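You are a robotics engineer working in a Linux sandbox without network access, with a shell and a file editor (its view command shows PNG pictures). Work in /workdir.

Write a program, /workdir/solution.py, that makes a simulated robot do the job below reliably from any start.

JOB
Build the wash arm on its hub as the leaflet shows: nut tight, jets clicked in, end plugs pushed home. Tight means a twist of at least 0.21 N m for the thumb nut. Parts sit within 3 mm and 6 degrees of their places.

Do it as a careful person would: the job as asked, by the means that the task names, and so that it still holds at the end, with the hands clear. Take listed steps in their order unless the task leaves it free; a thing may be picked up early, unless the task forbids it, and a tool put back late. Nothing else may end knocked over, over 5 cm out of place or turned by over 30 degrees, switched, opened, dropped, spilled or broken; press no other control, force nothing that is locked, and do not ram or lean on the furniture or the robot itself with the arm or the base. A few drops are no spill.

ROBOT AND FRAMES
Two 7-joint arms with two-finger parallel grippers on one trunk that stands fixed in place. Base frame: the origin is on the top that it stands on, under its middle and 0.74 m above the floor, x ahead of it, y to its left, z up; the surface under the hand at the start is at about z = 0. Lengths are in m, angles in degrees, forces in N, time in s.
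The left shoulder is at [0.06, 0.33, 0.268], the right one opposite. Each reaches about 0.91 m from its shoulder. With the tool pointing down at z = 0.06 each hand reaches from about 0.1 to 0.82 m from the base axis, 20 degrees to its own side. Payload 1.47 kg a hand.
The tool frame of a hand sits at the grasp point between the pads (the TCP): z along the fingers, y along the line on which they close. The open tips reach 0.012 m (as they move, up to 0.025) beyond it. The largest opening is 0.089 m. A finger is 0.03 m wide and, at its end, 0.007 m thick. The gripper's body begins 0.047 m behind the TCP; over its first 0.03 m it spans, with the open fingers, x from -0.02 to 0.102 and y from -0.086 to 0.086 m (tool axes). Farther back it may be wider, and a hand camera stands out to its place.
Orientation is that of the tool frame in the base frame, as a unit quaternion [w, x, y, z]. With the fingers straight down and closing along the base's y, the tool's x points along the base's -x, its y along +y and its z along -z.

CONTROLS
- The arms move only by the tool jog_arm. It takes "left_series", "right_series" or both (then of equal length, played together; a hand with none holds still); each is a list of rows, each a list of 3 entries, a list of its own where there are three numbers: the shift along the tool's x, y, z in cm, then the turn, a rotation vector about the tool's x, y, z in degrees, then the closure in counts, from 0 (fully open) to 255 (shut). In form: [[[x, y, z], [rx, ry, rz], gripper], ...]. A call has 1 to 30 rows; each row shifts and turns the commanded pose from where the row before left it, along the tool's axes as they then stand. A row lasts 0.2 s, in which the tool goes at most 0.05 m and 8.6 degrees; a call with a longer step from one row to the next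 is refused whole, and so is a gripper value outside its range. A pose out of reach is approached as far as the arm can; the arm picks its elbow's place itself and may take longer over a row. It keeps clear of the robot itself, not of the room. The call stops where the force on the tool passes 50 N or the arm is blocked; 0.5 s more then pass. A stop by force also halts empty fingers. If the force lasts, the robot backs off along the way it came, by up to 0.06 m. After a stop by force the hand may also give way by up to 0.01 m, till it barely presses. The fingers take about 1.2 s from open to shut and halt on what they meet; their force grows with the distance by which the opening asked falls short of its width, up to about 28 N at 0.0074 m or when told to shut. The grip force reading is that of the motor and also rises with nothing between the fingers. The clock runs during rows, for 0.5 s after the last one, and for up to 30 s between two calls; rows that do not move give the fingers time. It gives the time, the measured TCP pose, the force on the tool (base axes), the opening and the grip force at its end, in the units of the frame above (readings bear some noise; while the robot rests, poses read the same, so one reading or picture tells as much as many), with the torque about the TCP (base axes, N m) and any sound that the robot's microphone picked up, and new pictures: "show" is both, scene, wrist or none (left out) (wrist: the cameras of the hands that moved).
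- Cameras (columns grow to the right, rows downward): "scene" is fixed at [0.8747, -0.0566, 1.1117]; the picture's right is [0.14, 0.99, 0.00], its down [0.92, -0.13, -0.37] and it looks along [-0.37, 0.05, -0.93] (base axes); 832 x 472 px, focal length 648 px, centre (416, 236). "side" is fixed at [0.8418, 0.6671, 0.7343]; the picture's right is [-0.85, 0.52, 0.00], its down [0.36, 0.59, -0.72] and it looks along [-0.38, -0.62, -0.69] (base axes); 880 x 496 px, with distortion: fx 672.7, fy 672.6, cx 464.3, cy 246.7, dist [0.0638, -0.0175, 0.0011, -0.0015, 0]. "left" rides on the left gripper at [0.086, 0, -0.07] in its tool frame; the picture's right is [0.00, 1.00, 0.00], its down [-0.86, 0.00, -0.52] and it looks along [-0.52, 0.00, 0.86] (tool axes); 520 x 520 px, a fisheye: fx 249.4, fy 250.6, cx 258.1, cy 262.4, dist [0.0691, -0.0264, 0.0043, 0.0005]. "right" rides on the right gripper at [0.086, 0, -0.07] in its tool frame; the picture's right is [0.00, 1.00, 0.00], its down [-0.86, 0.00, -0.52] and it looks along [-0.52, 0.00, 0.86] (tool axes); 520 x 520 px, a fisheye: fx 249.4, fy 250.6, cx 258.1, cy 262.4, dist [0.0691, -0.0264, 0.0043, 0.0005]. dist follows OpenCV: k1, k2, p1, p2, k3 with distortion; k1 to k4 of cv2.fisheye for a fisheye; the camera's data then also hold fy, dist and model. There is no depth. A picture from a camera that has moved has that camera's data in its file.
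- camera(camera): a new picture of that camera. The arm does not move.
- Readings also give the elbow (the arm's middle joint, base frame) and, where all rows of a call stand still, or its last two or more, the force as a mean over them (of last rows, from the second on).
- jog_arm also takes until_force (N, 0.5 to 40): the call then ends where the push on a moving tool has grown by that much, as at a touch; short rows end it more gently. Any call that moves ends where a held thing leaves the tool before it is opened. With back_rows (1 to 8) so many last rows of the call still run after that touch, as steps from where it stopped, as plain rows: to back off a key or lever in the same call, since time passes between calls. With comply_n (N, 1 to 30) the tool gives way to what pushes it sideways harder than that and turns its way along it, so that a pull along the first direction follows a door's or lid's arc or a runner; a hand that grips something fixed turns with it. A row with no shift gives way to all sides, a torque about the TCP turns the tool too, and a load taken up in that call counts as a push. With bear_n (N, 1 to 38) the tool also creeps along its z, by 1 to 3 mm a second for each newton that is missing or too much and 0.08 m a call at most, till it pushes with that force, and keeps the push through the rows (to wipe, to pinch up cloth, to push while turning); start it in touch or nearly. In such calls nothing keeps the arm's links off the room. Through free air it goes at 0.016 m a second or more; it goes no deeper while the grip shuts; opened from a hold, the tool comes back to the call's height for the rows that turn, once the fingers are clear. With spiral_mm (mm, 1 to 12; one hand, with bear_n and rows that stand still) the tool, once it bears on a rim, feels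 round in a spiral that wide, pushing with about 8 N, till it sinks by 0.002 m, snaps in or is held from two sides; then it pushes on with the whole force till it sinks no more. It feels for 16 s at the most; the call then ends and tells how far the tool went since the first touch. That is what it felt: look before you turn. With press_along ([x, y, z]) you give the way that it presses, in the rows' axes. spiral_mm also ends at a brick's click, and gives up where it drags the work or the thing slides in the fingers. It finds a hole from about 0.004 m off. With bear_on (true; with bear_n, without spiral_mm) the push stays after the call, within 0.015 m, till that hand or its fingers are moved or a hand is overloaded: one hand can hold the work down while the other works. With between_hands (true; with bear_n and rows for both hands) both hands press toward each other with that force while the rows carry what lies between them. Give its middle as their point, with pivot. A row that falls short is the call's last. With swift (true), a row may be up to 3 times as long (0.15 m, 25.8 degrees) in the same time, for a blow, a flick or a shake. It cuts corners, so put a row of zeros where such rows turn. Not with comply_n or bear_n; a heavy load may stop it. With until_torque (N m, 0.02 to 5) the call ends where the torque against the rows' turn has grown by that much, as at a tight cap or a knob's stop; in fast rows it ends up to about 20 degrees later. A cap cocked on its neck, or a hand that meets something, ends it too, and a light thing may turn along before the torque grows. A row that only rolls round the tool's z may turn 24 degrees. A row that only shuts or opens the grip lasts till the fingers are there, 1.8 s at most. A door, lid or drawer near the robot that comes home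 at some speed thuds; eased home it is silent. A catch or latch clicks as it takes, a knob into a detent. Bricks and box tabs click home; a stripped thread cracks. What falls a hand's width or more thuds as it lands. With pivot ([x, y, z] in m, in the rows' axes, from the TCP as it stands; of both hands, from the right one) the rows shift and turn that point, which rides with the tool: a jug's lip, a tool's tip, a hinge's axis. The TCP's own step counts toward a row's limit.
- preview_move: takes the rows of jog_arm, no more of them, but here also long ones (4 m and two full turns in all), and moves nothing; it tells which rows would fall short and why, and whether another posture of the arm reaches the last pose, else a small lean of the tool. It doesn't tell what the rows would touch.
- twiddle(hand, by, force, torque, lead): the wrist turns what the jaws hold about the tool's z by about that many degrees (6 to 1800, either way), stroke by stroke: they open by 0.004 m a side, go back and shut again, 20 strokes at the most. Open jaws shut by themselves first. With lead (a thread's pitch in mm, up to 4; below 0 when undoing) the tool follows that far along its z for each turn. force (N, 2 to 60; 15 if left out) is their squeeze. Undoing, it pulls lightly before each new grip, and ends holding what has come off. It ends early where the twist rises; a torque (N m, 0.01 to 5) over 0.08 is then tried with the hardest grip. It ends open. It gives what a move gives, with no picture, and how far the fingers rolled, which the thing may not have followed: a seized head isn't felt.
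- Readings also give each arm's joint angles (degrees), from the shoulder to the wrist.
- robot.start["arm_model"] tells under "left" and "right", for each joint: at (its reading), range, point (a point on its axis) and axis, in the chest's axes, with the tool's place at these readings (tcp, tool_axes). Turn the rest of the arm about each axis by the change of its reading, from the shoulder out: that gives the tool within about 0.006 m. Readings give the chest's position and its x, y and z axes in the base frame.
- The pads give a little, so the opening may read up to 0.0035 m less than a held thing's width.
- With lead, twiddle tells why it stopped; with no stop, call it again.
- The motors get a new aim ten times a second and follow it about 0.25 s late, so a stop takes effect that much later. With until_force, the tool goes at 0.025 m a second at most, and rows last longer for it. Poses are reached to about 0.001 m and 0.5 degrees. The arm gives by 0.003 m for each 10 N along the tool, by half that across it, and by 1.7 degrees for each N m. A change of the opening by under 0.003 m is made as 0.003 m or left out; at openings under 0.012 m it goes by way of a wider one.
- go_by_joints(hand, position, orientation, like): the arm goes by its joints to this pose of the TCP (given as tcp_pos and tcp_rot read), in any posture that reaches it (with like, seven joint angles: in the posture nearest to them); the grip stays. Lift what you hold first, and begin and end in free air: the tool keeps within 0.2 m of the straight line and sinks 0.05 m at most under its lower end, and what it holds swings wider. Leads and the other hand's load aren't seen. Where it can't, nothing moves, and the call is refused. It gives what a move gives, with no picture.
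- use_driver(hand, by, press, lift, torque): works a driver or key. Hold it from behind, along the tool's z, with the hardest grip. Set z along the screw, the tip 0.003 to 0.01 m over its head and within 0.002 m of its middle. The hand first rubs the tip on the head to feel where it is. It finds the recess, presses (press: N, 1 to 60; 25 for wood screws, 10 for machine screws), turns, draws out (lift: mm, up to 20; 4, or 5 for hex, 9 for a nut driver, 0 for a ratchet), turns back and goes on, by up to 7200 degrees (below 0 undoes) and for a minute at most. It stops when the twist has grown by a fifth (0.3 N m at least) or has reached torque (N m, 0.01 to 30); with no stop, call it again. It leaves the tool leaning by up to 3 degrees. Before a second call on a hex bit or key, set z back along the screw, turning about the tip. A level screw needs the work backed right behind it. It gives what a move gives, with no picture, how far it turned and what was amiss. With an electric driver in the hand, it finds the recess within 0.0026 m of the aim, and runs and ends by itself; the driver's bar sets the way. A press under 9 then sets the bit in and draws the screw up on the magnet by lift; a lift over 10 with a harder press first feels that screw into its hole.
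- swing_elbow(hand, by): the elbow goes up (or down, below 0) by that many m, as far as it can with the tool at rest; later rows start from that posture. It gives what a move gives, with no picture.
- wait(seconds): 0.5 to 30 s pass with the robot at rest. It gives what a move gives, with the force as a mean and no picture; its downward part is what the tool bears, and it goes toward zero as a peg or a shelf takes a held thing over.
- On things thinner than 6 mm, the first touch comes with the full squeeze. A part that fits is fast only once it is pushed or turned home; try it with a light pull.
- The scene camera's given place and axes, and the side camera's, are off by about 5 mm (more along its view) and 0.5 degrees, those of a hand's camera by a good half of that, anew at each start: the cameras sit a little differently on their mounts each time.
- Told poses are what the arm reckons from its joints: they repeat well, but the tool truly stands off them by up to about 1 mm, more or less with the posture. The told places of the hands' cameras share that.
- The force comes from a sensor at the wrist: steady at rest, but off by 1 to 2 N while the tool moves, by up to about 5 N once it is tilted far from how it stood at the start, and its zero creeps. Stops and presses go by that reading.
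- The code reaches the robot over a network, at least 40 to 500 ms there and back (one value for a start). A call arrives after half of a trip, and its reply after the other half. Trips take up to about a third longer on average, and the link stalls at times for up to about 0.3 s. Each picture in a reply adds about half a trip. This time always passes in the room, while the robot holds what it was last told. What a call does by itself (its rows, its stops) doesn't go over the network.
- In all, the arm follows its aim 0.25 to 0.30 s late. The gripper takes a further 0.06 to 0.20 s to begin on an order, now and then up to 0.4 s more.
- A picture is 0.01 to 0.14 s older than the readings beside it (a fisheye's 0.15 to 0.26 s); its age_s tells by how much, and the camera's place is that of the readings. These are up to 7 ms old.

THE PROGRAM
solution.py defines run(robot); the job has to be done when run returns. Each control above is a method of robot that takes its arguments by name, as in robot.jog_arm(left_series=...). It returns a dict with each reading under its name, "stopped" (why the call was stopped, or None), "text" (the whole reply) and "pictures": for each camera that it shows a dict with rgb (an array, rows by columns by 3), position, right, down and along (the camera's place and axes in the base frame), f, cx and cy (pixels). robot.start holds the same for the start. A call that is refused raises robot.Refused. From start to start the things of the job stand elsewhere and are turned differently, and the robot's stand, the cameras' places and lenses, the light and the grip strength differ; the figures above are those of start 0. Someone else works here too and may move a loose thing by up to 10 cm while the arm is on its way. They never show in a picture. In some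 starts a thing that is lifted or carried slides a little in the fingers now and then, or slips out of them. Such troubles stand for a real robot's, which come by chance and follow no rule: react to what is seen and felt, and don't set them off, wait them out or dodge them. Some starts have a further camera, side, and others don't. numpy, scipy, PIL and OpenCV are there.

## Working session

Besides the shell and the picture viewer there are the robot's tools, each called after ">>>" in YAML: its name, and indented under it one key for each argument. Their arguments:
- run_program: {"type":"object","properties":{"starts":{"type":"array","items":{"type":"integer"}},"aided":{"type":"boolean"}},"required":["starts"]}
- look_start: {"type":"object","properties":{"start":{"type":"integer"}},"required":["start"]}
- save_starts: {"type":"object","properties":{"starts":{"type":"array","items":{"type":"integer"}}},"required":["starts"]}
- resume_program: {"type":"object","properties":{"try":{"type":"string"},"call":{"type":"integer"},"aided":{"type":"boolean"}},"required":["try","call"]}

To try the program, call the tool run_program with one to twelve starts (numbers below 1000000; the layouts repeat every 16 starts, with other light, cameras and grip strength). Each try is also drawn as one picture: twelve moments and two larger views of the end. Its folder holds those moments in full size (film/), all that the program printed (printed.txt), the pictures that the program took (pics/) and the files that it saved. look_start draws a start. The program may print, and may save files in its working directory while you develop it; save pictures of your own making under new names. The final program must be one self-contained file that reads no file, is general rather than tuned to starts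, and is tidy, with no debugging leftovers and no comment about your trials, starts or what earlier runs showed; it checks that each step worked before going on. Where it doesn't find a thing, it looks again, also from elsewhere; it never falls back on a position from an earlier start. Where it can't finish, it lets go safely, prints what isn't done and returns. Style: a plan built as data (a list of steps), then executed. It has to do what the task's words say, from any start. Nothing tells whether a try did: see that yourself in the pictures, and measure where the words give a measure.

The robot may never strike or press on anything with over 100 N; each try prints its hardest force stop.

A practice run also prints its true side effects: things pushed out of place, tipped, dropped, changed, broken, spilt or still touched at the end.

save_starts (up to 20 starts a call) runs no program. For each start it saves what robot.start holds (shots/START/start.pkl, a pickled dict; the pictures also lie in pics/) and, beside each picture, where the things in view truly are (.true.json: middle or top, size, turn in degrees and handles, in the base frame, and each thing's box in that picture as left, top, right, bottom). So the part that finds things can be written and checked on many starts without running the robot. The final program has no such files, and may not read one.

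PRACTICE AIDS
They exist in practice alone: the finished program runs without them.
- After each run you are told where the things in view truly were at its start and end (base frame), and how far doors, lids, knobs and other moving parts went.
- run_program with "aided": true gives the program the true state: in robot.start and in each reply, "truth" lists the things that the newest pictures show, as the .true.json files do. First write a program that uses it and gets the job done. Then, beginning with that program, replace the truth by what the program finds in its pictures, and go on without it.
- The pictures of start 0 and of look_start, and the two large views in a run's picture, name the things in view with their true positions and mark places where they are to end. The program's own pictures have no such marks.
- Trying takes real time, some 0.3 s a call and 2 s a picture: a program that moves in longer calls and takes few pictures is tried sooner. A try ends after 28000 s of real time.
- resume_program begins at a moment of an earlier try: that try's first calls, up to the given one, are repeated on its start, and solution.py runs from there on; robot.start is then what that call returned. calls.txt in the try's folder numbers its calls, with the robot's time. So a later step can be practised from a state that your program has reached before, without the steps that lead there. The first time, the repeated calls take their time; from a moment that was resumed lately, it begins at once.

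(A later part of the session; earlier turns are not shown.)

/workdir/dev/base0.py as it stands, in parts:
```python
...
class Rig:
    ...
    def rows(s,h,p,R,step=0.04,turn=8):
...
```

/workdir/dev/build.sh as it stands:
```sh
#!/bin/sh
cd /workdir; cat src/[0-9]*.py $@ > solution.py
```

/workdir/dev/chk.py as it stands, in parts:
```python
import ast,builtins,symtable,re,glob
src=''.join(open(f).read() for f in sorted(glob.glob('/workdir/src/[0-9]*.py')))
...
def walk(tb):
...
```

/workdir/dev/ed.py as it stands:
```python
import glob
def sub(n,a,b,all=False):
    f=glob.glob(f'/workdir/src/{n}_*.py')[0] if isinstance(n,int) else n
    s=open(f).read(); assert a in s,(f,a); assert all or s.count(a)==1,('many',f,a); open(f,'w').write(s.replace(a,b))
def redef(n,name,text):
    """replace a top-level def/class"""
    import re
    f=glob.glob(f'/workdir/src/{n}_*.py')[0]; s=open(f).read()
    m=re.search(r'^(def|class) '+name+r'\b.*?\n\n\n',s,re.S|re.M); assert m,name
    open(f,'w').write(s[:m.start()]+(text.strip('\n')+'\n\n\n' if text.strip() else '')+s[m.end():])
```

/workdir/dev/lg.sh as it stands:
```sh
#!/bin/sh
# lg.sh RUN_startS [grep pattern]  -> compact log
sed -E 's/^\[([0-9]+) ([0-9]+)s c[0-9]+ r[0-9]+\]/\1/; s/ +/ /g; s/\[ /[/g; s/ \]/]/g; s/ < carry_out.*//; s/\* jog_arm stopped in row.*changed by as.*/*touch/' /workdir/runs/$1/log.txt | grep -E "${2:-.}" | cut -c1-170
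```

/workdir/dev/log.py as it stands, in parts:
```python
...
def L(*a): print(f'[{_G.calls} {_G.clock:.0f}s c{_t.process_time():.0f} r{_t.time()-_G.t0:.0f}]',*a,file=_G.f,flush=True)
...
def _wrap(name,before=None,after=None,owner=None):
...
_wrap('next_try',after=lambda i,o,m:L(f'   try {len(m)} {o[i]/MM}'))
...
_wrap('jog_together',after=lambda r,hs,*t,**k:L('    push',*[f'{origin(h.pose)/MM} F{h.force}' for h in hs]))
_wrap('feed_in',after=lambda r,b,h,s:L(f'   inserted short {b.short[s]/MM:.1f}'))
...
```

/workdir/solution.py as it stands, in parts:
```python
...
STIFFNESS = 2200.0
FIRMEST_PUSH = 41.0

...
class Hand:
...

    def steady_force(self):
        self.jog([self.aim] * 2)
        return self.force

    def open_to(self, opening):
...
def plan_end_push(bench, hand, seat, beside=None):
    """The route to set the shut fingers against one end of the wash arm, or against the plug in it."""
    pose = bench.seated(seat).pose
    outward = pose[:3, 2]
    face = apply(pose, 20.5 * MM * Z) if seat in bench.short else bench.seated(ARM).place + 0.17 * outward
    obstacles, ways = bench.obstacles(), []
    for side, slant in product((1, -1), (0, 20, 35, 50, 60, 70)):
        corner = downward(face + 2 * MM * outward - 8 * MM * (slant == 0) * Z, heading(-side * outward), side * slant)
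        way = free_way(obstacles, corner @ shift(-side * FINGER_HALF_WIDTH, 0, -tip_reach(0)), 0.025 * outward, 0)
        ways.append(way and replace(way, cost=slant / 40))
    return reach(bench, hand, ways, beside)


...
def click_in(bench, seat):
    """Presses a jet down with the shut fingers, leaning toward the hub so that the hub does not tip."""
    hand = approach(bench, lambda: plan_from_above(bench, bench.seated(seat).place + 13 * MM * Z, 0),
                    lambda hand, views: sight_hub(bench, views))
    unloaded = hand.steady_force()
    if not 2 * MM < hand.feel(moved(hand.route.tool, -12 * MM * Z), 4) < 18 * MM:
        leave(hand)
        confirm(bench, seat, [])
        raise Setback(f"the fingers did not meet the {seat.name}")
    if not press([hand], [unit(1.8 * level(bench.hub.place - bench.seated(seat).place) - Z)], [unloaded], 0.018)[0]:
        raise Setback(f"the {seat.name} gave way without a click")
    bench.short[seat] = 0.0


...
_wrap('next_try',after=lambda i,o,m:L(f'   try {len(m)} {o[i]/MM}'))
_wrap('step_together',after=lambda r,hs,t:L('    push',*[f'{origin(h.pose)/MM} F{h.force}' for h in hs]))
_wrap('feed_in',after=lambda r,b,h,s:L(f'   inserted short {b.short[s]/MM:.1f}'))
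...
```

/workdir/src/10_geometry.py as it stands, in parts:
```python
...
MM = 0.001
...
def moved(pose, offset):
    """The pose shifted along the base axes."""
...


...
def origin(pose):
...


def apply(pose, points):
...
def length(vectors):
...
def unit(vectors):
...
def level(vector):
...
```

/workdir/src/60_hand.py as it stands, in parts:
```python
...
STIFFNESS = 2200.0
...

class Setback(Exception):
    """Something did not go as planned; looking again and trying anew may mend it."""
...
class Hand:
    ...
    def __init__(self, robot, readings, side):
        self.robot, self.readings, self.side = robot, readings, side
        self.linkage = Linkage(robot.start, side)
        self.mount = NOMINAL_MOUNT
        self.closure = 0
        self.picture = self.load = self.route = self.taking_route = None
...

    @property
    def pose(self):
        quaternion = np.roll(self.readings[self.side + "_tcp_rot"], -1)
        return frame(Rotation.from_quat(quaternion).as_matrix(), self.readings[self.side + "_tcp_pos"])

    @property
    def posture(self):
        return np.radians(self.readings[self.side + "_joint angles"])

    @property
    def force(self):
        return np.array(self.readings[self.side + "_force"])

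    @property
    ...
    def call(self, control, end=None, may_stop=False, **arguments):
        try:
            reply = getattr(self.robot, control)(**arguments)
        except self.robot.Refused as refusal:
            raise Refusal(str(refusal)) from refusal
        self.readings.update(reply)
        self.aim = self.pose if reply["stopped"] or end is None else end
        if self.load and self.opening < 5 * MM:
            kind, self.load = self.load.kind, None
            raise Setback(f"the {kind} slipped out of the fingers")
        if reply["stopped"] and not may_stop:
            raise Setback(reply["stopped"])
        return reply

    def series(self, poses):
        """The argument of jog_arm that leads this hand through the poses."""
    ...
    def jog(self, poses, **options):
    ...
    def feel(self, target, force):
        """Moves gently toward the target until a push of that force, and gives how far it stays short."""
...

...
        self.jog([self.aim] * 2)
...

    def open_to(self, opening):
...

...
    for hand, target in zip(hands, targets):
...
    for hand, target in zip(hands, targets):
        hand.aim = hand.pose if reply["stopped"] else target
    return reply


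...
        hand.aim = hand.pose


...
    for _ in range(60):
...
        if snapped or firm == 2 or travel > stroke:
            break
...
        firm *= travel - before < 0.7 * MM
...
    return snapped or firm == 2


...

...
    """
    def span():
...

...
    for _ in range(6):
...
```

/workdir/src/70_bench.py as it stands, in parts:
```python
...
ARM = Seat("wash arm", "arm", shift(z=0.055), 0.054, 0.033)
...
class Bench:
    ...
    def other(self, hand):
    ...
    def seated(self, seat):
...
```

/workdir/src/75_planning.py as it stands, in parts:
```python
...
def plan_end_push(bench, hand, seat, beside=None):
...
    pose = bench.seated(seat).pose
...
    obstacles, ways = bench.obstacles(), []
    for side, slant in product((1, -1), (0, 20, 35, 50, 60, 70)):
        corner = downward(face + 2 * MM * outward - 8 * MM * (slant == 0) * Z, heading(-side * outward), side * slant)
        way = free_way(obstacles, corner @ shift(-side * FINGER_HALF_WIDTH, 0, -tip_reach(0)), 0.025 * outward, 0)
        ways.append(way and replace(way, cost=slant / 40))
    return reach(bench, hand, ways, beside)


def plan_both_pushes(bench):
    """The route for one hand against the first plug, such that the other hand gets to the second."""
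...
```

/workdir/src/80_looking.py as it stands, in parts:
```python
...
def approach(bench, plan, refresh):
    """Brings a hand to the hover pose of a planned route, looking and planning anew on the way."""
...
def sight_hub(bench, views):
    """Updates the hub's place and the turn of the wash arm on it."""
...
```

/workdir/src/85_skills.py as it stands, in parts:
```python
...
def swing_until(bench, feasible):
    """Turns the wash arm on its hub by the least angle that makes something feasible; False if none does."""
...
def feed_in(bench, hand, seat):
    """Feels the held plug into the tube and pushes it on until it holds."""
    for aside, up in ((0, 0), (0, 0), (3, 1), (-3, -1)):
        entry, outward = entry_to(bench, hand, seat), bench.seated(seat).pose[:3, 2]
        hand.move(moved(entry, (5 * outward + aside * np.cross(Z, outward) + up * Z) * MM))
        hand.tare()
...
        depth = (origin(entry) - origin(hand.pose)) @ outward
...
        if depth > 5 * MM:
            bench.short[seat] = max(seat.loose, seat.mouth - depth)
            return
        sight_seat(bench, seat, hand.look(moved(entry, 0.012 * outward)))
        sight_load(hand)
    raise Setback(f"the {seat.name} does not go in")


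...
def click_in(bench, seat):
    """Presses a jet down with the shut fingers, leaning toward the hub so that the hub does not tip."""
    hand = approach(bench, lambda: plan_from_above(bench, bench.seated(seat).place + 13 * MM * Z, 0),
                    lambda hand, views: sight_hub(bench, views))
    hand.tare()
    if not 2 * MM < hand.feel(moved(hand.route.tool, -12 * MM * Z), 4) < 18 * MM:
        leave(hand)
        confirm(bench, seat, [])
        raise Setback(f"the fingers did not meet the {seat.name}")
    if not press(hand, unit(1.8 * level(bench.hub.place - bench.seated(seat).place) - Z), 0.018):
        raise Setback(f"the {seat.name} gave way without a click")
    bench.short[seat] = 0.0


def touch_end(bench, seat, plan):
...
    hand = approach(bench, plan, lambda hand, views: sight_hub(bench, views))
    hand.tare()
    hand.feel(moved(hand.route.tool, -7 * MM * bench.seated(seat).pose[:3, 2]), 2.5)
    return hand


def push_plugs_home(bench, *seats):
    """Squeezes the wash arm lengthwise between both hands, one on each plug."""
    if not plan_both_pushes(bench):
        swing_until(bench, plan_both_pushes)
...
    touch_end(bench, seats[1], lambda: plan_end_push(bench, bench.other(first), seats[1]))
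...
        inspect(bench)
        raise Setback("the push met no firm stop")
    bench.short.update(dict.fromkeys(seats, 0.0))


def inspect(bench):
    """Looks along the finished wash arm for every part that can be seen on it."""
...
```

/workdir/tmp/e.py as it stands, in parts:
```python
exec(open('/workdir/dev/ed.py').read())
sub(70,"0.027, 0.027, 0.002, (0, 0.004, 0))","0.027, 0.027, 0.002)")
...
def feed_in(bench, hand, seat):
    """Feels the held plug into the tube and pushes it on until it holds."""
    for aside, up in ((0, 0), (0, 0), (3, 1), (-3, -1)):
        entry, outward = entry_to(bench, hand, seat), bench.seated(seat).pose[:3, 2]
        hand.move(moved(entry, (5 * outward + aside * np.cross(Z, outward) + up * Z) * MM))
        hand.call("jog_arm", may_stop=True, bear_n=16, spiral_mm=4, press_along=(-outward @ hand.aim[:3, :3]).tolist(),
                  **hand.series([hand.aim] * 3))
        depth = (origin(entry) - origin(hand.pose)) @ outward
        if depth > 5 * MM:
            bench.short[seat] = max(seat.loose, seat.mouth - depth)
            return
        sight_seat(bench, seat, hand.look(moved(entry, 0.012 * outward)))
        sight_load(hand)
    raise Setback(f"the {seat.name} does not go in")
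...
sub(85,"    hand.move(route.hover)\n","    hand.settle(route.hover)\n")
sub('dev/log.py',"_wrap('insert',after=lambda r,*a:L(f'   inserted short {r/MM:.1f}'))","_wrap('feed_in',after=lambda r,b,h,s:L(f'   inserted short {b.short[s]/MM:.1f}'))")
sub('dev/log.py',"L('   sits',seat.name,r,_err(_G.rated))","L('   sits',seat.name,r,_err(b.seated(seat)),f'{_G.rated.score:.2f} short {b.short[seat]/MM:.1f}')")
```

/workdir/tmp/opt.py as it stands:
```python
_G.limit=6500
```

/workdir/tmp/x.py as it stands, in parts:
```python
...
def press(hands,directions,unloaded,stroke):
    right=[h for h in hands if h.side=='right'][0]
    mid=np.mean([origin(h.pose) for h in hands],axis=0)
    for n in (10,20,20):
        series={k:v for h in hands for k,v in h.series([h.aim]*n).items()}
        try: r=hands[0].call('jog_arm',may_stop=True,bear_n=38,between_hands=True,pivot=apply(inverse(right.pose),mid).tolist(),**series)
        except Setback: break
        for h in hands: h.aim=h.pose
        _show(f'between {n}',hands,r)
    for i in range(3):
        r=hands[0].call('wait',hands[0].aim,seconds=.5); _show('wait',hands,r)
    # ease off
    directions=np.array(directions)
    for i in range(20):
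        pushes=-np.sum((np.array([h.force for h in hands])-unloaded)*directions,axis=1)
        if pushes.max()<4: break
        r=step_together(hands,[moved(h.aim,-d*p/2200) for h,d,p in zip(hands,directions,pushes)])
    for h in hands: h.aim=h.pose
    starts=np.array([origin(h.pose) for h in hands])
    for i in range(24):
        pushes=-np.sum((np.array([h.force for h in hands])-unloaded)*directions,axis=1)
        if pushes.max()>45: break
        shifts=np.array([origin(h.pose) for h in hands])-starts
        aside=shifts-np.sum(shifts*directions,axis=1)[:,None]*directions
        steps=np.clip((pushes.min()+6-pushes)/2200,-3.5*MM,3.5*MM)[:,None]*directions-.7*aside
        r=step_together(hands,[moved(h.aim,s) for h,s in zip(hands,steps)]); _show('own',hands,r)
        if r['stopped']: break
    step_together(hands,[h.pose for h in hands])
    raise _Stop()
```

```bash
cd /workdir && export OMP_NUM_THREADS=1 OPENBLAS_NUM_THREADS=1 && python3 - <<'E'
exec(open('dev/ed.py').read())
redef(60,'step_together','''
def jog_together(hands, steps, rows=1, **options):
    """Shifts one hand or both by a short step each, and keeps them there for the other rows."""
    targets = [moved(hand.aim, step) for hand, step in zip(hands, steps)]
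    for hand, target in zip(hands, targets):
        options.update(hand.series([target] * rows))
    reply = hands[0].call("jog_arm", may_stop=True, **options)
    for hand, target in zip(hands, targets):
        hand.aim = hand.pose if reply["stopped"] else target
    return reply
''')
redef(60,'press','''
def ease_off(hands):
    """Lets the hands yield until they hardly push any more."""
    for _ in range(8):
        if max(length(hand.contact_force) for hand in hands) > 3:
            jog_together(hands, [hand.contact_force / STIFFNESS for hand in hands])
    for hand in hands:
        hand.aim = hand.pose


def press(hand, direction, stroke):
    """Raises a hand's push bit by bit; gives whether it met a snap or a firm stop within the stroke."""
    start, snapped, firm, travel = origin(hand.pose), False, 0, 0.0
    for _ in range(60):
        push = -hand.contact_force @ direction
        firm += push > FIRM_PUSH
        if snapped or firm == 2 or travel > stroke:
            break
        error = min(push + 6, FIRM_PUSH + 3) * direction + hand.contact_force
        snapped = "snap" in jog_together([hand], [unit(error) * min(length(error) / STIFFNESS, 3.5 * MM)])["text"]
        before, travel = travel, (origin(hand.pose) - start) @ direction
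        firm *= travel - before < 0.7 * MM
    hand.jog([hand.pose], may_stop=True)
    return snapped or firm == 2


def squeeze(hands, stroke):
    """Presses the left and the right hand toward each other; gives whether both met a firm stop within the stroke.

    The table takes up a share of the push, so the hand that has pushed less is given the lead.
    """
    def span():
        return origin(hands[1].pose) - origin(hands[0].pose)

    narrowest, directions = length(span()) - stroke, np.outer((1, -1), unit(span()))
    hardest, lead = np.zeros(2), np.zeros(3)
    for _ in range(6):
        if hardest.min() < FIRM_PUSH and length(span()) > narrowest:
            middle = -span() / 2 @ hands[1].aim[:3, :3]
            jog_together(hands, [lead] * 2, 14, bear_n=FIRM_PUSH, between_hands=True, pivot=middle.tolist())
            hardest = np.maximum(hardest, [-hand.contact_force @ direction for hand, direction in zip(hands, directions)])
            lead = 4 * MM * directions[hardest.argmin()]
    firm = hardest.min() > FIRM_PUSH - 2 and length(span()) > narrowest
    ease_off(hands)
    return firm
''')
sub(60,"FIRMEST_PUSH = 41.0","FIRM_PUSH = 38.0")
sub(60,"""        self.aim = self.pose

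    @property
    def pose""","""        self.aim, self.idle_force = self.pose, self.force

    @property
    def pose""")
sub(60,"""    @property
    def opening(self):""","""    @property
    def contact_force(self):
        return self.force - self.idle_force

    @property
    def opening(self):""")
sub(60,'''    def steady_force(self):
        self.jog([self.aim] * 2)
        return self.force
''','''    def tare(self):
        """Notes the force reading at rest in free air."""
        self.jog([self.aim] * 2)
        self.idle_force = self.force
''')
sub(85,'''        hand.call("jog_arm", may_stop=True, bear_n=16, spiral_mm=4, press_along=(-outward @ hand.aim[:3, :3]).tolist(),
                  **hand.series([hand.aim] * 10))
        depth = (origin(entry) - origin(hand.pose)) @ outward
''','''        hand.tare()
        hand.jog([hand.aim] * 10, may_stop=True, bear_n=16, spiral_mm=4, press_along=(-outward @ hand.aim[:3, :3]).tolist())
        depth = (origin(entry) - origin(hand.pose)) @ outward
        ease_off([hand])
''')
sub(85,'''    unloaded = hand.steady_force()
    if not 2 * MM''','''    hand.tare()
    if not 2 * MM''')
sub(85,"press([hand], [unit(1.8 * level(bench.hub.place - bench.seated(seat).place) - Z)], [unloaded], 0.018)[0]:","press(hand, unit(1.8 * level(bench.hub.place - bench.seated(seat).place) - Z), 0.018):")
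redef(85,'touch_end','''
def touch_end(bench, seat, plan):
    """Sets a hand's shut fingers against the plug in a seat, and gives the hand."""
    hand = approach(bench, plan, lambda hand, views: sight_hub(bench, views))
    hand.tare()
    hand.feel(moved(hand.route.tool, -7 * MM * bench.seated(seat).pose[:3, 2]), 2.5)
    return hand
''')
redef(85,'push_plugs_home','''
def push_plugs_home(bench, *seats):
    """Squeezes the wash arm lengthwise between both hands, one on each plug."""
    if not plan_both_pushes(bench):
        swing_until(bench, plan_both_pushes)
    first = touch_end(bench, seats[0], lambda: plan_both_pushes(bench))
    touch_end(bench, seats[1], lambda: plan_end_push(bench, bench.other(first), seats[1]))
    if not squeeze(bench.hands, sum(map(bench.short.get, seats)) + 0.03):
        inspect(bench)
        raise Setback("the push met no firm stop")
    bench.short.update(dict.fromkeys(seats, 0.0))
''')
sub(75,'''    """The route to set the shut fingers against one end of the wash arm, or against the plug in it."""''','''    """The route to set the shut fingers against the plug in a seat."""''')
sub(75,'''    outward = pose[:3, 2]
    face = apply(pose, 20.5 * MM * Z) if seat in bench.short else bench.seated(ARM).place + 0.17 * outward
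''','''    outward, face = pose[:3, 2], apply(pose, 20.5 * MM * Z)
''')
sub('dev/log.py',"_wrap('step_together',after=lambda r,hs,t:","_wrap('squeeze',after=lambda r,*a:L('   squeezed',r))\n_wrap('jog_together',after=lambda r,hs,*t,**k:")
E
python3 dev/chk.py; grep -n "steady_force\|step_together" src/*.py; cat src/10_geometry.py | sed -n 1,200p
```

```text
lines 2257 longest 144
"""Builds the dishwasher wash arm on its hub, in the order of the leaflet.

Poses are 4 x 4 matrices in the base frame. Lengths are in metres and angles in degrees; the
tables of part sizes are in millimetres.
"""
from collections import Counter
from copy import copy
from dataclasses import dataclass, replace
from functools import lru_cache, partial
from itertools import product

import cv2
import numpy as np
from scipy.spatial.transform import Rotation

MM = 0.001
X, Y, Z = np.eye(3)


# ---------------------------------------------------------------- geometry

def shift(x=0.0, y=0.0, z=0.0):
    return frame(np.eye(3), (x, y, z))


def turn(axis, degrees):
    return frame(Rotation.from_rotvec(np.radians(degrees) * np.asarray(axis)).as_matrix(), (0, 0, 0))


def frame(axes, origin):
    pose = np.eye(4)
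    pose[:3, :3], pose[:3, 3] = np.asarray(axes)[:3, :3], origin
    return pose


def flat(place, yaw=0.0):
    return frame(turn(Z, yaw), place)


def moved(pose, offset):
    """The pose shifted along the base axes."""
    return frame(pose, origin(pose) + offset)


def turned(pose, axis, degrees, about=None):
    """The pose turned about a base axis through a point, by default its own origin."""
    about = origin(pose) if about is None else about
    return shift(*about) @ turn(axis, degrees) @ shift(*-about) @ pose


def nudged(pose, twist):
    """The pose after a small shift and a small turn (radians) about its origin."""
    return frame(Rotation.from_rotvec(twist[3:]).as_matrix() @ pose[:3, :3], origin(pose) + twist[:3])


def twist_between(start, end):
    rotation = Rotation.from_matrix(end[:3, :3] @ start[:3, :3].T).as_rotvec()
    return np.r_[origin(end) - origin(start), rotation]


def between(start, end, step, degrees):
    """Poses on the straight way from start to end, no further apart than the step and the angle."""
    twist, count = twist_between(start, end), int(max(apart(start, end) / (step, degrees))) + 1
    return [nudged(start, twist * (index + 1) / count) for index in range(count)]


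def inverse(pose):
    return frame(pose[:3, :3].T, -pose[:3, :3].T @ origin(pose))


def origin(pose):
    return pose[..., :3, 3]


def apply(pose, points):
    return np.asarray(points) @ pose[:3, :3].T + origin(pose)


def length(vectors):
    return np.sqrt(np.einsum("...i,...i", vectors, vectors))


def unit(vectors):
    return vectors / (length(vectors)[..., None] + 1e-12)


def level(vector):
    return np.array([vector[0], vector[1], 0.0])


def heading(vector):
    return np.degrees(np.arctan2(vector[1], vector[0]))


def toward(yaw):
    return turn(Z, yaw)[:3, 0]


def wrap(degrees, period=360.0):
    return (degrees + period / 2) % period - period / 2


def tilt(pose):
    return np.degrees(np.arccos(np.clip(pose[2, 2], -1, 1)))


def pointed(pose, direction):
    """The pose turned the shortest way until its z axis points in the direction."""
    normal = np.cross(pose[:3, 2], direction)
    return turned(pose, unit(normal), np.degrees(np.arctan2(length(normal), pose[:3, 2] @ direction)))


def apart(first, second):
    """The distance and the angle between two poses."""
    twist = twist_between(first, second)
    return np.array([length(twist[:3]), np.degrees(length(twist[3:]))])


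def box_distance(excess):
    """Signed distance to a box, from how far a point exceeds its half sizes."""
    return length(np.maximum(excess, 0)) + np.minimum(excess.max(-1), 0)
```

```bash
cd /workdir && echo "_G.limit=8000" > tmp/opt.py && dev/build.sh dev/log.py tmp/opt.py && (cd tmp && python3 -c "
exec(open('../solution.py').read()); print('ok')"); df -h /workdir | tail -1
```

```text
ok
/dev/vda        252G  3.8G   78G   5% /
```

>>> run_program:
  starts: [66,69,70,72,74,75,78,79]
  aided: true

```text
start 66: the program ran to its end; ended at 1668 s after 674 calls; force stops 1, the hardest at 51 N; side effects: none; picture: runs/027_start66/film.png
truly, at the start (base frame, m): wash arm hub middle [0.539, -0.129, 0.047], turned -32.0 degrees; bearing ring middle [0.529, 0.17, 0.023], turned -67.0 degrees; wash arm middle [0.527, -0.401, 0.025], turned 52.0 degrees; end plug middle [0.4, 0.195, 0.029], turned -90.0 degrees; end plug middle [0.4, 0.265, 0.029], turned 90.0 degrees; brass spacer middle [0.516, 0.324, 0.014], turned -150.0 degrees; blue jet middle [0.348, 0.3, 0.008], turned -37.0 degrees; blue jet middle [0.608, 0.225, 0.008], turned 46.0 degrees; red jet middle [0.611, 0.134, 0.008], turned -74.0 degrees; blue jet middle [0.611, 0.299, 0.008], turned -4.0 degrees; blue jet middle [0.565, 0.28, 0.021], turned 90.0 degrees; red jet middle [0.604, 0.178, 0.008], turned -84.0 degrees; thumb nut middle [0.512, 0.27, 0.027], turned 169.0 degrees; wash arm leaflet middle [0.184, -0.017, 0.133], turned 84.0 degrees; green drying board middle [0.48, 0.23, 0.013], turned 90.0 degrees; blue saucer middle [0.38, 0.5, 0.018], turned 90.0 degrees
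truly, at the end (base frame, m): wash arm hub middle [0.537, -0.131, 0.047], turned -32.0 degrees; bearing ring middle [0.538, -0.13, 0.035], turned -66.0 degrees; wash arm middle [0.537, -0.13, 0.055], turned 61.0 degrees; end plug middle [0.618, 0.013, 0.055], turned 61.0 degrees; end plug middle [0.456, -0.274, 0.055], turned -119.0 degrees; brass spacer middle [0.538, -0.13, 0.076], turned -170.0 degrees; blue jet middle [0.494, -0.208, 0.069], turned 97.0 degrees; blue jet middle [0.581, -0.053, 0.069], turned 83.0 degrees; red jet middle [0.474, -0.244, 0.069], turned -140.0 degrees; blue jet middle [0.561, -0.089, 0.069], turned 109.0 degrees; blue jet middle [0.514, -0.172, 0.069], turned 96.0 degrees; red jet middle [0.601, -0.017, 0.069], turned 168.0 degrees; thumb nut middle [0.537, -0.131, 0.088], turned 135.0 degrees
Could not fit the first end plug: the fingers met something on their way to the plug.
Could not push both end plugs home: the push met no firm stop.
The wash arm is built.
calls 674 clock 1668 cpu 304 real 3570

start 69: the program ran to its end; ended at 1387 s after 570 calls; force stops 0; side effects: none; picture: runs/027_start69/film.png
truly, at the start (base frame, m): wash arm hub middle [0.451, -0.071, 0.047], turned 14.0 degrees; bearing ring middle [0.46, 0.175, 0.023], turned 90.0 degrees; wash arm middle [0.595, -0.41, 0.026], turned -137.0 degrees; end plug middle [0.407, 0.147, 0.029], turned 6.0 degrees; end plug middle [0.401, 0.284, 0.028], turned 69.0 degrees; brass spacer middle [0.46, 0.23, 0.022], turned 90.0 degrees; blue jet middle [0.565, 0.28, 0.021], turned 131.0 degrees; blue jet middle [0.54, 0.127, 0.008], turned 59.0 degrees; red jet middle [0.671, 0.143, 0.008], turned 5.0 degrees; blue jet middle [0.515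, 0.28, 0.021], turned 90.0 degrees; blue jet middle [0.613, 0.281, 0.008], turned 144.0 degrees; red jet middle [0.606, 0.194, 0.008], turned 71.0 degrees; thumb nut middle [0.46, 0.285, 0.027], turned 90.0 degrees; wash arm leaflet middle [0.205, -0.008, 0.133], turned 90.0 degrees; green drying board middle [0.48, 0.23, 0.013], turned 90.0 degrees; blue saucer middle [0.38, 0.5, 0.018], turned 90.0 degrees
truly, at the end (base frame, m): wash arm hub middle [0.451, -0.071, 0.047], turned 14.0 degrees; bearing ring middle [0.451, -0.071, 0.035], turned 93.0 degrees; wash arm middle [0.451, -0.071, 0.055], turned -63.0 degrees; end plug middle [0.525, -0.218, 0.055], turned -63.0 degrees; end plug middle [0.376, 0.077, 0.055], turned 117.0 degrees; brass spacer middle [0.451, -0.071, 0.076], turned 51.0 degrees; blue jet middle [0.472, -0.114, 0.069], turned 69.0 degrees; blue jet middle [0.411, 0.009, 0.069], turned -23.0 degrees; red jet middle [0.509, -0.187, 0.069], turned -110.0 degrees; blue jet middle [0.429, -0.028, 0.069], turned 58.0 degrees; blue jet middle [0.491, -0.15, 0.069], turned -151.0 degrees; red jet middle [0.392, 0.045, 0.069], turned 6.0 degrees; thumb nut middle [0.451, -0.071, 0.088], turned 39.0 degrees
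Could not fit the bearing ring: the fingers met something on their way to the ring.
The wash arm is built.
calls 570 clock 1387 cpu 300 real 3111

start 70: the program ran to its end; ended at 1382 s after 478 calls; force stops 0; side effects: none; picture: runs/027_start70/film.png
truly, at the start (base frame, m): wash arm hub middle [0.454, -0.007, 0.047], turned 95.0 degrees; bearing ring middle [0.444, 0.258, 0.023], turned 100.0 degrees; wash arm middle [0.457, -0.294, 0.026], turned -116.0 degrees; end plug middle [0.386, 0.238, 0.029], turned -59.0 degrees; end plug middle [0.355, 0.385, 0.029], turned -25.0 degrees; brass spacer middle [0.374, 0.311, 0.022], turned -143.0 degrees; blue jet middle [0.538, 0.331, 0.021], turned 100.0 degrees; blue jet middle [0.489, 0.322, 0.021], turned 100.0 degrees; red jet middle [0.547, 0.281, 0.021], turned 100.0 degrees; blue jet middle [0.48, 0.371, 0.021], turned 100.0 degrees; blue jet middle [0.53, 0.38, 0.021], turned 100.0 degrees; red jet middle [0.498, 0.273, 0.021], turned 100.0 degrees; thumb nut middle [0.529, 0.428, 0.012], turned -8.0 degrees; yellow drying board middle [0.481, -0.263, 0.008], turned 75.0 degrees; green drying board middle [0.455, 0.316, 0.013], turned 100.0 degrees; glass holder middle [0.26, 0.597, 0.035], turned 90.0 degrees
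truly, at the end (base frame, m): wash arm hub middle [0.454, -0.007, 0.047], turned 95.0 degrees; bearing ring middle [0.454, -0.007, 0.035], turned 98.0 degrees; wash arm middle [0.454, -0.007, 0.055], turned -152.0 degrees; end plug middle [0.309, -0.085, 0.055], turned -152.0 degrees; end plug middle [0.599, 0.071, 0.055], turned 28.0 degrees; brass spacer middle [0.454, -0.006, 0.076], turned 118.0 degrees; blue jet middle [0.496, 0.016, 0.069], turned 45.0 degrees; blue jet middle [0.532, 0.035, 0.069], turned 133.0 degrees; red jet middle [0.34, -0.069, 0.069], turned 127.0 degrees; blue jet middle [0.376, -0.049, 0.069], turned -57.0 degrees; blue jet middle [0.412, -0.03, 0.069], turned 158.0 degrees; red jet middle [0.568, 0.055, 0.069], turned 133.0 degrees; thumb nut middle [0.454, -0.007, 0.088], turned -25.0 degrees
The wash arm is built.
calls 478 clock 1381 cpu 309 real 3107

start 72: the program ran to its end; ended at 1430 s after 632 calls; force stops 1, the hardest at 51 N; side effects: none; picture: runs/027_start72/film.png
truly, at the start (base frame, m): wash arm hub middle [0.493, -0.096, 0.047], turned 93.0 degrees; bearing ring middle [0.46, 0.175, 0.023], turned 90.0 degrees; wash arm middle [0.536, -0.409, 0.026], turned -72.0 degrees; end plug middle [0.4, 0.195, 0.029], turned -90.0 degrees; end plug middle [0.4, 0.265, 0.029], turned 90.0 degrees; brass spacer middle [0.441, 0.285, 0.022], turned 98.0 degrees; blue jet middle [0.509, 0.33, 0.008], turned 94.0 degrees; blue jet middle [0.548, 0.128, 0.008], turned 173.0 degrees; red jet middle [0.404, 0.089, 0.008], turned 102.0 degrees; blue jet middle [0.546, 0.325, 0.008], turned -176.0 degrees; blue jet middle [0.606, 0.272, 0.008], turned -105.0 degrees; red jet middle [0.607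, 0.16, 0.008], turned 30.0 degrees; thumb nut middle [0.351, 0.315, 0.012], turned 42.0 degrees; wash arm leaflet middle [0.2, 0.011, 0.133], turned 99.0 degrees; green drying board middle [0.48, 0.23, 0.013], turned 90.0 degrees; blue saucer middle [0.38, 0.5, 0.018], turned 90.0 degrees
truly, at the end (base frame, m): wash arm hub middle [0.489, -0.096, 0.047], turned 90.0 degrees; bearing ring middle [0.49, -0.096, 0.035], turned 89.0 degrees; wash arm middle [0.49, -0.096, 0.055], turned -51.0 degrees; end plug middle [0.594, -0.223, 0.055], turned -51.0 degrees; end plug middle [0.385, 0.031, 0.055], turned 129.0 degrees; brass spacer middle [0.49, -0.096, 0.076], turned 95.0 degrees; blue jet middle [0.52, -0.133, 0.069], turned 42.0 degrees; blue jet middle [0.546, -0.165, 0.069], turned 150.0 degrees; red jet middle [0.572, -0.196, 0.069], turned -166.0 degrees; blue jet middle [0.433, -0.027, 0.069], turned -149.0 degrees; blue jet middle [0.459, -0.059, 0.069], turned 16.0 degrees; red jet middle [0.407, 0.004, 0.069], turned 25.0 degrees; thumb nut middle [0.489, -0.096, 0.088], turned -66.0 degrees
The wash arm is built.
calls 632 clock 1430 cpu 306 real 3185

start 74: the program ran to its end; ended at 1916 s after 796 calls; force stops 0; side effects: none; picture: runs/027_start74/film.png
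truly, at the start (base frame, m): wash arm hub middle [0.484, -0.496, 0.047], turned 92.0 degrees; bearing ring middle [0.41, -0.223, 0.023], turned 167.0 degrees; wash arm middle [0.398, -0.766, 0.025], turned 43.0 degrees; end plug middle [0.344, -0.242, 0.029], turned -18.0 degrees; end plug middle [0.35, -0.185, 0.029], turned 90.0 degrees; brass spacer middle [0.473, -0.127, 0.014], turned 54.0 degrees; blue jet middle [0.558, -0.214, 0.008], turned 160.0 degrees; blue jet middle [0.408, -0.314, 0.008], turned 1.0 degrees; red jet middle [0.515, -0.27, 0.021], turned 90.0 degrees; blue jet middle [0.465, -0.17, 0.021], turned 90.0 degrees; blue jet middle [0.302, -0.122, 0.008], turned -146.0 degrees; red jet middle [0.465, -0.27, 0.021], turned 90.0 degrees; thumb nut middle [0.41, -0.165, 0.027], turned 90.0 degrees; blue saucer middle [0.33, 0.05, 0.018], turned 90.0 degrees; glass holder middle [0.21, 0.047, 0.035], turned 90.0 degrees; white serving board middle [0.235, 0.05, 0.005], turned 90.0 degrees
truly, at the end (base frame, m): wash arm hub middle [0.484, -0.496, 0.047], turned 92.0 degrees; bearing ring middle [0.483, -0.496, 0.035], turned 167.0 degrees; wash arm middle [0.483, -0.496, 0.055], turned 0.0 degrees; end plug middle [0.344, -0.242, 0.029], turned -18.0 degrees; end plug middle [0.35, -0.185, 0.029], turned 90.0 degrees; brass spacer middle [0.484, -0.496, 0.076], turned 98.0 degrees; blue jet middle [0.572, -0.496, 0.07], turned -128.0 degrees; blue jet middle [0.435, -0.496, 0.07], turned -85.0 degrees; red jet middle [0.515, -0.27, 0.021], turned 90.0 degrees; blue jet middle [0.531, -0.496, 0.07], turned 91.0 degrees; blue jet middle [0.45, -0.362, 0.008], turned -180.0 degrees; red jet middle [0.465, -0.27, 0.021], turned 90.0 degrees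; thumb nut middle [0.484, -0.496, 0.088], turned 80.0 degrees
Could not fit the middle jet on the second side: the blue jet cannot be taken the right way.
Could not fit the middle jet on the second side: the blue jet cannot be taken the right way.
Could not fit the middle jet on the second side: the blue jet cannot be taken the right way.
Could not fit the middle jet on the second side: the blue jet cannot be taken the right way.
Could not fit the middle jet on the second side: the blue jet cannot be taken the right way.
Could not fit the middle jet on the second side: the blue jet cannot be taken the right way.
Could not fit the middle jet on the second side: the blue jet cannot be taken the right way.
Could not fit the middle jet on the second side: no hand can get there.
Not done: fit the middle jet on the second side; fit the outer jet on the first side; fit the outer jet on the second side; click in the inner jet on the first side; click in the inner jet on the second side; click in the middle jet on the first side; click in the middle jet on the second side; click in the outer jet on the first side; click in the outer jet on the second side; fit the first end plug; fit the second end plug; push both end plugs home; look the wash arm over
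calls 796 clock 1916 cpu 439 real 3471

start 75: the program ran to its end; ended at 1265 s after 485 calls; force stops 0; side effects: none; picture: runs/027_start75/film.png
truly, at the start (base frame, m): wash arm hub middle [0.433, -0.567, 0.047], turned 88.0 degrees; bearing ring middle [0.4, -0.285, 0.023], turned 105.0 degrees; wash arm middle [0.454, -0.861, 0.026], turned 96.0 degrees; end plug middle [0.353, -0.346, 0.02], turned -52.0 degrees; end plug middle [0.302, -0.227, 0.029], turned -126.0 degrees; brass spacer middle [0.386, -0.232, 0.022], turned 105.0 degrees; blue jet middle [0.56, -0.247, 0.008], turned 98.0 degrees; blue jet middle [0.44, -0.218, 0.021], turned 105.0 degrees; red jet middle [0.559, -0.287, 0.008], turned 79.0 degrees; blue jet middle [0.427, -0.17, 0.021], turned 105.0 degrees; blue jet middle [0.452, -0.114, 0.008], turned 90.0 degrees; red jet middle [0.452, -0.267, 0.021], turned 105.0 degrees; thumb nut middle [0.373, -0.179, 0.027], turned 105.0 degrees; blue saucer middle [0.33, 0.05, 0.018], turned 90.0 degrees; red napkin middle [0.482, 0.227, 0.028], its own corners [[0.503, 0.197, 0.001], [0.484, 0.351, 0.001], [0.386, 0.163, 0.027], [0.468, 0.078, 0.009]], 21% lying open; green drying board middle [0.406, -0.227, 0.013], turned 105.0 degrees
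truly, at the end (base frame, m): wash arm hub middle [0.433, -0.567, 0.047], turned 88.0 degrees; bearing ring middle [0.433, -0.567, 0.035], turned 105.0 degrees; wash arm middle [0.432, -0.567, 0.055], turned 178.0 degrees; end plug middle [0.353, -0.346, 0.02], turned -52.0 degrees; end plug middle [0.301, -0.227, 0.029], turned -127.0 degrees; brass spacer middle [0.433, -0.567, 0.076], turned 104.0 degrees; blue jet middle [0.48, -0.569, 0.07], turned -107.0 degrees; blue jet middle [0.521, -0.57, 0.07], turned 103.0 degrees; red jet middle [0.559, -0.287, 0.008], turned 79.0 degrees; blue jet middle [0.344, -0.563, 0.07], turned -33.0 degrees; blue jet middle [0.385, -0.565, 0.07], turned -107.0 degrees; red jet middle [0.562, -0.572, 0.07], turned 103.0 degrees; thumb nut middle [0.433, -0.567, 0.088], turned -29.0 degrees
Could not fit the outer jet on the first side: the fingers met something on their way to the red jet.
Could not fit the outer jet on the first side: the fingers met something on their way to the red jet.
Could not fit the outer jet on the second side: the fingers met something on their way to the red jet.
Could not fit the outer jet on the second side: the fingers met something on their way to the red jet.
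Could not fit the outer jet on the second side: the fingers met something on their way to the red jet.
Could not fit the outer jet on the second side: the fingers met something on their way to the red jet.
Could not fit the outer jet on the second side: the fingers met something on their way to the red jet.
Could not fit the outer jet on the second side: the fingers met something on their way to the red jet.
Could not fit the outer jet on the second side: the fingers met something on their way to the red jet.
Could not fit the outer jet on the second side: the fingers met something on their way to the red jet.
Not done: fit the outer jet on the second side; click in the inner jet on the first side; click in the inner jet on the second side; click in the middle jet on the first side; click in the middle jet on the second side; click in the outer jet on the first side; click in the outer jet on the second side; fit the first end plug; fit the second end plug; push both end plugs home; look the wash arm over
calls 485 clock 1264 cpu 374 real 2644

start 78: the program ran to its end; ended at 1340 s after 545 calls; force stops 0; side effects: none; picture: runs/027_start78/film.png
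truly, at the start (base frame, m): wash arm hub middle [0.425, -0.048, 0.047], turned 21.0 degrees; bearing ring middle [0.46, 0.175, 0.023], turned 90.0 degrees; wash arm middle [0.505, -0.376, 0.026], turned 161.0 degrees; end plug middle [0.4, 0.195, 0.029], turned -90.0 degrees; end plug middle [0.4, 0.265, 0.029], turned 90.0 degrees; brass spacer middle [0.494, 0.273, 0.022], turned -157.0 degrees; blue jet middle [0.565, 0.23, 0.021], turned 90.0 degrees; blue jet middle [0.515, 0.23, 0.021], turned 90.0 degrees; red jet middle [0.507, 0.127, 0.008], turned 159.0 degrees; blue jet middle [0.503, 0.333, 0.008], turned -125.0 degrees; blue jet middle [0.565, 0.28, 0.021], turned 90.0 degrees; red jet middle [0.515, 0.18, 0.021], turned 90.0 degrees; thumb nut middle [0.441, 0.334, 0.015], turned -179.0 degrees; green drying board middle [0.48, 0.23, 0.013], turned 90.0 degrees; wash arm leaflet middle [0.159, -0.009, 0.133], turned 91.0 degrees; blue saucer middle [0.38, 0.5, 0.018], turned 90.0 degrees
truly, at the end (base frame, m): wash arm hub middle [0.423, -0.047, 0.047], turned 21.0 degrees; bearing ring middle [0.423, -0.047, 0.035], turned 91.0 degrees; wash arm middle [0.423, -0.047, 0.055], turned -120.0 degrees; end plug middle [0.341, -0.19, 0.055], turned -120.0 degrees; end plug middle [0.505, 0.096, 0.055], turned 60.0 degrees; brass spacer middle [0.423, -0.047, 0.076], turned -138.0 degrees; blue jet middle [0.399, -0.088, 0.069], turned 145.0 degrees; blue jet middle [0.468, 0.03, 0.069], turned 155.0 degrees; red jet middle [0.359, -0.159, 0.069], turned -47.0 degrees; blue jet middle [0.379, -0.124, 0.069], turned -13.0 degrees; blue jet middle [0.447, -0.005, 0.069], turned 170.0 degrees; red jet middle [0.488, 0.066, 0.069], turned 151.0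 degrees; thumb nut middle [0.423, -0.047, 0.088], turned -21.0 degrees
The wash arm is built.
calls 545 clock 1340 cpu 266 real 3029

start 79: the program ran to its end; ended at 1655 s after 690 calls; force stops 1, the hardest at 52 N; side effects: none; picture: runs/027_start79/film.png
truly, at the start (base frame, m): wash arm hub middle [0.403, -0.489, 0.047], turned -143.0 degrees; bearing ring middle [0.562, -0.277, 0.013], turned 89.0 degrees; wash arm middle [0.481, -0.78, 0.025], turned -132.0 degrees; end plug middle [0.359, -0.291, 0.029], turned 85.0 degrees; end plug middle [0.344, -0.173, 0.029], turned 178.0 degrees; brass spacer middle [0.54, -0.23, 0.022], turned 89.0 degrees; blue jet middle [0.3, -0.225, 0.008], turned -19.0 degrees; blue jet middle [0.393, -0.118, 0.008], turned 0.0 degrees; red jet middle [0.515, -0.27, 0.021], turned 90.0 degrees; blue jet middle [0.465, -0.17, 0.021], turned 90.0 degrees; blue jet middle [0.515, -0.17, 0.021], turned 90.0 degrees; red jet middle [0.509, -0.322, 0.008], turned 26.0 degrees; thumb nut middle [0.328, -0.122, 0.013], turned -176.0 degrees; blue saucer middle [0.33, 0.05, 0.018], turned 90.0 degrees; wash arm leaflet middle [0.154, -0.641, 0.133], turned 87.0 degrees; green drying board middle [0.43, -0.22, 0.013], turned 90.0 degrees
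truly, at the end (base frame, m): wash arm hub middle [0.402, -0.489, 0.047], turned -143.0 degrees; bearing ring middle [0.402, -0.489, 0.035], turned 13.0 degrees; wash arm middle [0.402, -0.489, 0.055], turned -77.0 degrees; end plug middle [0.365, -0.328, 0.055], turned 103.0 degrees; end plug middle [0.44, -0.65, 0.055], turned -77.0 degrees; brass spacer middle [0.402, -0.489, 0.076], turned 48.0 degrees; blue jet middle [0.423, -0.576, 0.069], turned -13.0 degrees; blue jet middle [0.382, -0.402, 0.069], turned 22.0 degrees; red jet middle [0.432, -0.616, 0.069], turned 13.0 degrees; blue jet middle [0.413, -0.536, 0.069], turned 43.0 degrees; blue jet middle [0.391, -0.442, 0.069], turned 73.0 degrees; red jet middle [0.373, -0.362, 0.069], turned -61.0 degrees; thumb nut middle [0.402, -0.489, 0.088], turned -140.0 degrees
Could not fit the second end plug: no hand can get there.
Could not fit the second end plug: no hand can get there.
Could not fit the second end plug: no hand can get there.
The wash arm is built.
calls 690 clock 1655 cpu 356 real 3477
```

```bash
cd /workdir && mkdir -p snap && cp -r src snap/027; for s in 66 69 70 72 78 79; do echo == $s; dev/lg.sh 027_start$s | awk '/STEP push both/{p=1} /STEP look/{p=0} p' | grep -E 'push \[|squeez|\* |SETB' | cut -c1-140 | head -14; done
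```

```text
== 66
609 push [636. 46.2 73.9] F[14.6 23.8 2.6] [443.4 -304.7 65.5] F[-22.6 -42.9 4.6]
610 push [636.3 46. 73.9] F[17.9 28.5 2.2] [442.9 -304.4 65.4] F[-19.2 -38.2 2.1]
611 * jog_arm stopped in row 14 (left hand): the arm was blocked; the commanded pose 
611 push [636.4 46.2 74.] F[0.6 0.9 0.9] [442.5 -305.1 65.4] F[-0.8 -1.5 -0.8]
612 push [636.1 45.5 77.] F[13.4 27.6 5.7] [442.5 -304.6 62.9] F[-23.7 -38.9 9.6]
613 push [636.1 45.5 76.9] F[16.1 31.4 5.7] [442.5 -304.6 63.] F[-21.1 -34.8 7.8]
614 * jog_arm stopped in row 14 (left hand): the arm was blocked; the commanded pose 
614 push [636. 46.4 76.4] F[1.1 1.4 0.] [442.6 -305.3 63.3] F[-1.8 -2.3 0.4]
614 squeezed False
630 SETBACK the push met no firm stop < push_plugs_home
650 * jog_arm stopped in row 7 (right hand): the force on the tool passed its limit 
650 push [637.5 45.9 77.] F[0.8 0.6 0.7] [441.2 -304.4 66.8] F[-0.9 -1.6 -0.9]
651 push [637. 45.3 79.3] F[13.2 26.8 3.9] [441.1 -303.7 65.] F[-24.6 -39.5 11.1]
652 push [637.2 45.1 79.3] F[15.3 30.4 3.7] [440.9 -303.6 65.1] F[-22.3 -35.6 9.6]
== 69
551 push [362.6 108.6 64.3] F[-21.6 41.5 11.7] [540.9 -250.4 75.6] F[12.1 -25.5 1.9]
552 push [362.4 108.5 64.7] F[-18. 35.6 7.3] [541. -250.1 75.7] F[15.4 -31.5 1.3]
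553 push [362.3 108.6 64.7] F[-14.4 30.9 3.8] [540.6 -250.1 75.7] F[19.1 -36.6 -0.3]
554 push [362.8 109.6 70.] F[-4. 5.6 -2.] [540.4 -250.5 70.8] F[6. -15.4 -2.9]
555 push [362.4 109.7 71.] F[-2.3 1.8 0.3] [541.1 -250.1 69.4] F[1.1 -6.2 -0.4]
556 push [361.9 109.6 71.1] F[-1.3 1.1 0.] [541.5 -249.9 69.2] F[-0.1 -2.7 -0.3]
556 squeezed True
== 70
460 push [628.1 92.7 74.7] F[34.9 14. -0.6] [279.7 -106.4 62.] F[-31.4 -22.8 6.4]
461 push [627.4 93.7 74.4] F[41. 17.3 -1.1] [279.5 -106.7 62.5] F[-25.6 -20.4 2.4]
462 push [630.1 89.4 69.7] F[8.7 7.7 -2.5] [278. -105.7 68.8] F[-6.3 -0.5 -1.8]
463 push [630.9 88.3 70.] F[4.8 1.7 -1.6] [277.3 -104.8 69.1] F[-1.2 -1. -0.8]
464 push [631.3 87.9 69.1] F[2.1 1.5 -0.8] [277.1 -104.2 68.4] F[-1.4 0.1 0.6]
464 squeezed True
== 72
613 * jog_arm stopped in row 9 (left hand): the force on the tool passed its limit a 
613 push [366.2 59.7 64.8] F[-0.7 1.9 1.7] [620.9 -250.2 76.9] F[0.5 -1.7 0.6]
614 push [367.4 59.8 61.9] F[-23.9 32.3 14.9] [616. -252.7 81.8] F[21.9 -27.2 -0.6]
615 push [366.7 60.2 61.2] F[-21.7 28.1 12.4] [614.9 -252.7 83.5] F[24.9 -32.4 1.1]
616 push [364.2 61.5 67.6] F[-3.3 3.7 0.6] [615.2 -250.9 75.5] F[9.3 -14.3 -3.2]
617 push [363.9 61.3 69.3] F[-2. 1.4 0.6] [616.1 -250.3 74.4] F[3.4 -7.5 -0.8]
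618 push [364. 61.3 71.2] F[0.6 0.7 0.7] [617.3 -249.6 74.5] F[2. -3.4 -0.2]
618 squeezed True
== 78
526 push [524.5 129.4 71.7] F[16.8 25.4 0.5] [322.8 -217.5 63.1] F[-19.8 -40.2 3.6]
527 push [524. 129.5 71.8] F[19.5 32.5 0.5] [323.3 -217.8 63.] F[-17.4 -34.3 1.4]
528 push [523.4 129.5 71.4] F[22.6 38.3 0.5] [323.7 -218.4 63.3] F[-14.4 -29.5 -0.1]
529 push [520.7 128.4 67.8] F[4.6 14.8 0.2] [325. -222.5 67.] F[-5. -5.1 0.1]
530 push [521.8 128. 69.6] F[3.2 7.4 0.2] [325.8 -223.1 70.3] F[-0.4 -2.3 0.1]
531 push [521.9 128.1 69.9] F[0.6 4.4 0.4] [326.7 -223.6 71.] F[-0.4 -0.7 -0.3]
532 push [523. 127.9 70.5] F[-0.4 2.1 -0.4] [326.8 -223.5 71.1] F[0. -0.6 0.]
532 squeezed True
== 79
672 * jog_arm stopped in row 10 (left hand): the force on the tool passed its limit 
672 push [353.7 -292.9 67.1] F[-0.9 3.4 -0.5] [450. -688.1 77.4] F[-0.7 -2. -0.2]
673 push [358.7 -292.2 62.8] F[-10.8 41.6 9.7] [444.3 -686.4 86.4] F[4.9 -33.7 1.3]
674 push [358. -291.6 61.3] F[-7.6 33.9 5.1] [444.3 -684.9 90.] F[7.7 -40.9 3.3]
675 push [354. -288.3 66.4] F[-0.9 6.8 -0.8] [445.8 -683.5 77.9] F[1.3 -12.1 -2.9]
676 push [352.4 -288.3 68.7] F[-0.7 2.9 -2.1] [447.9 -683.7 76.8] F[-0.5 -2.8 -0.4]
676 squeezed True
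```

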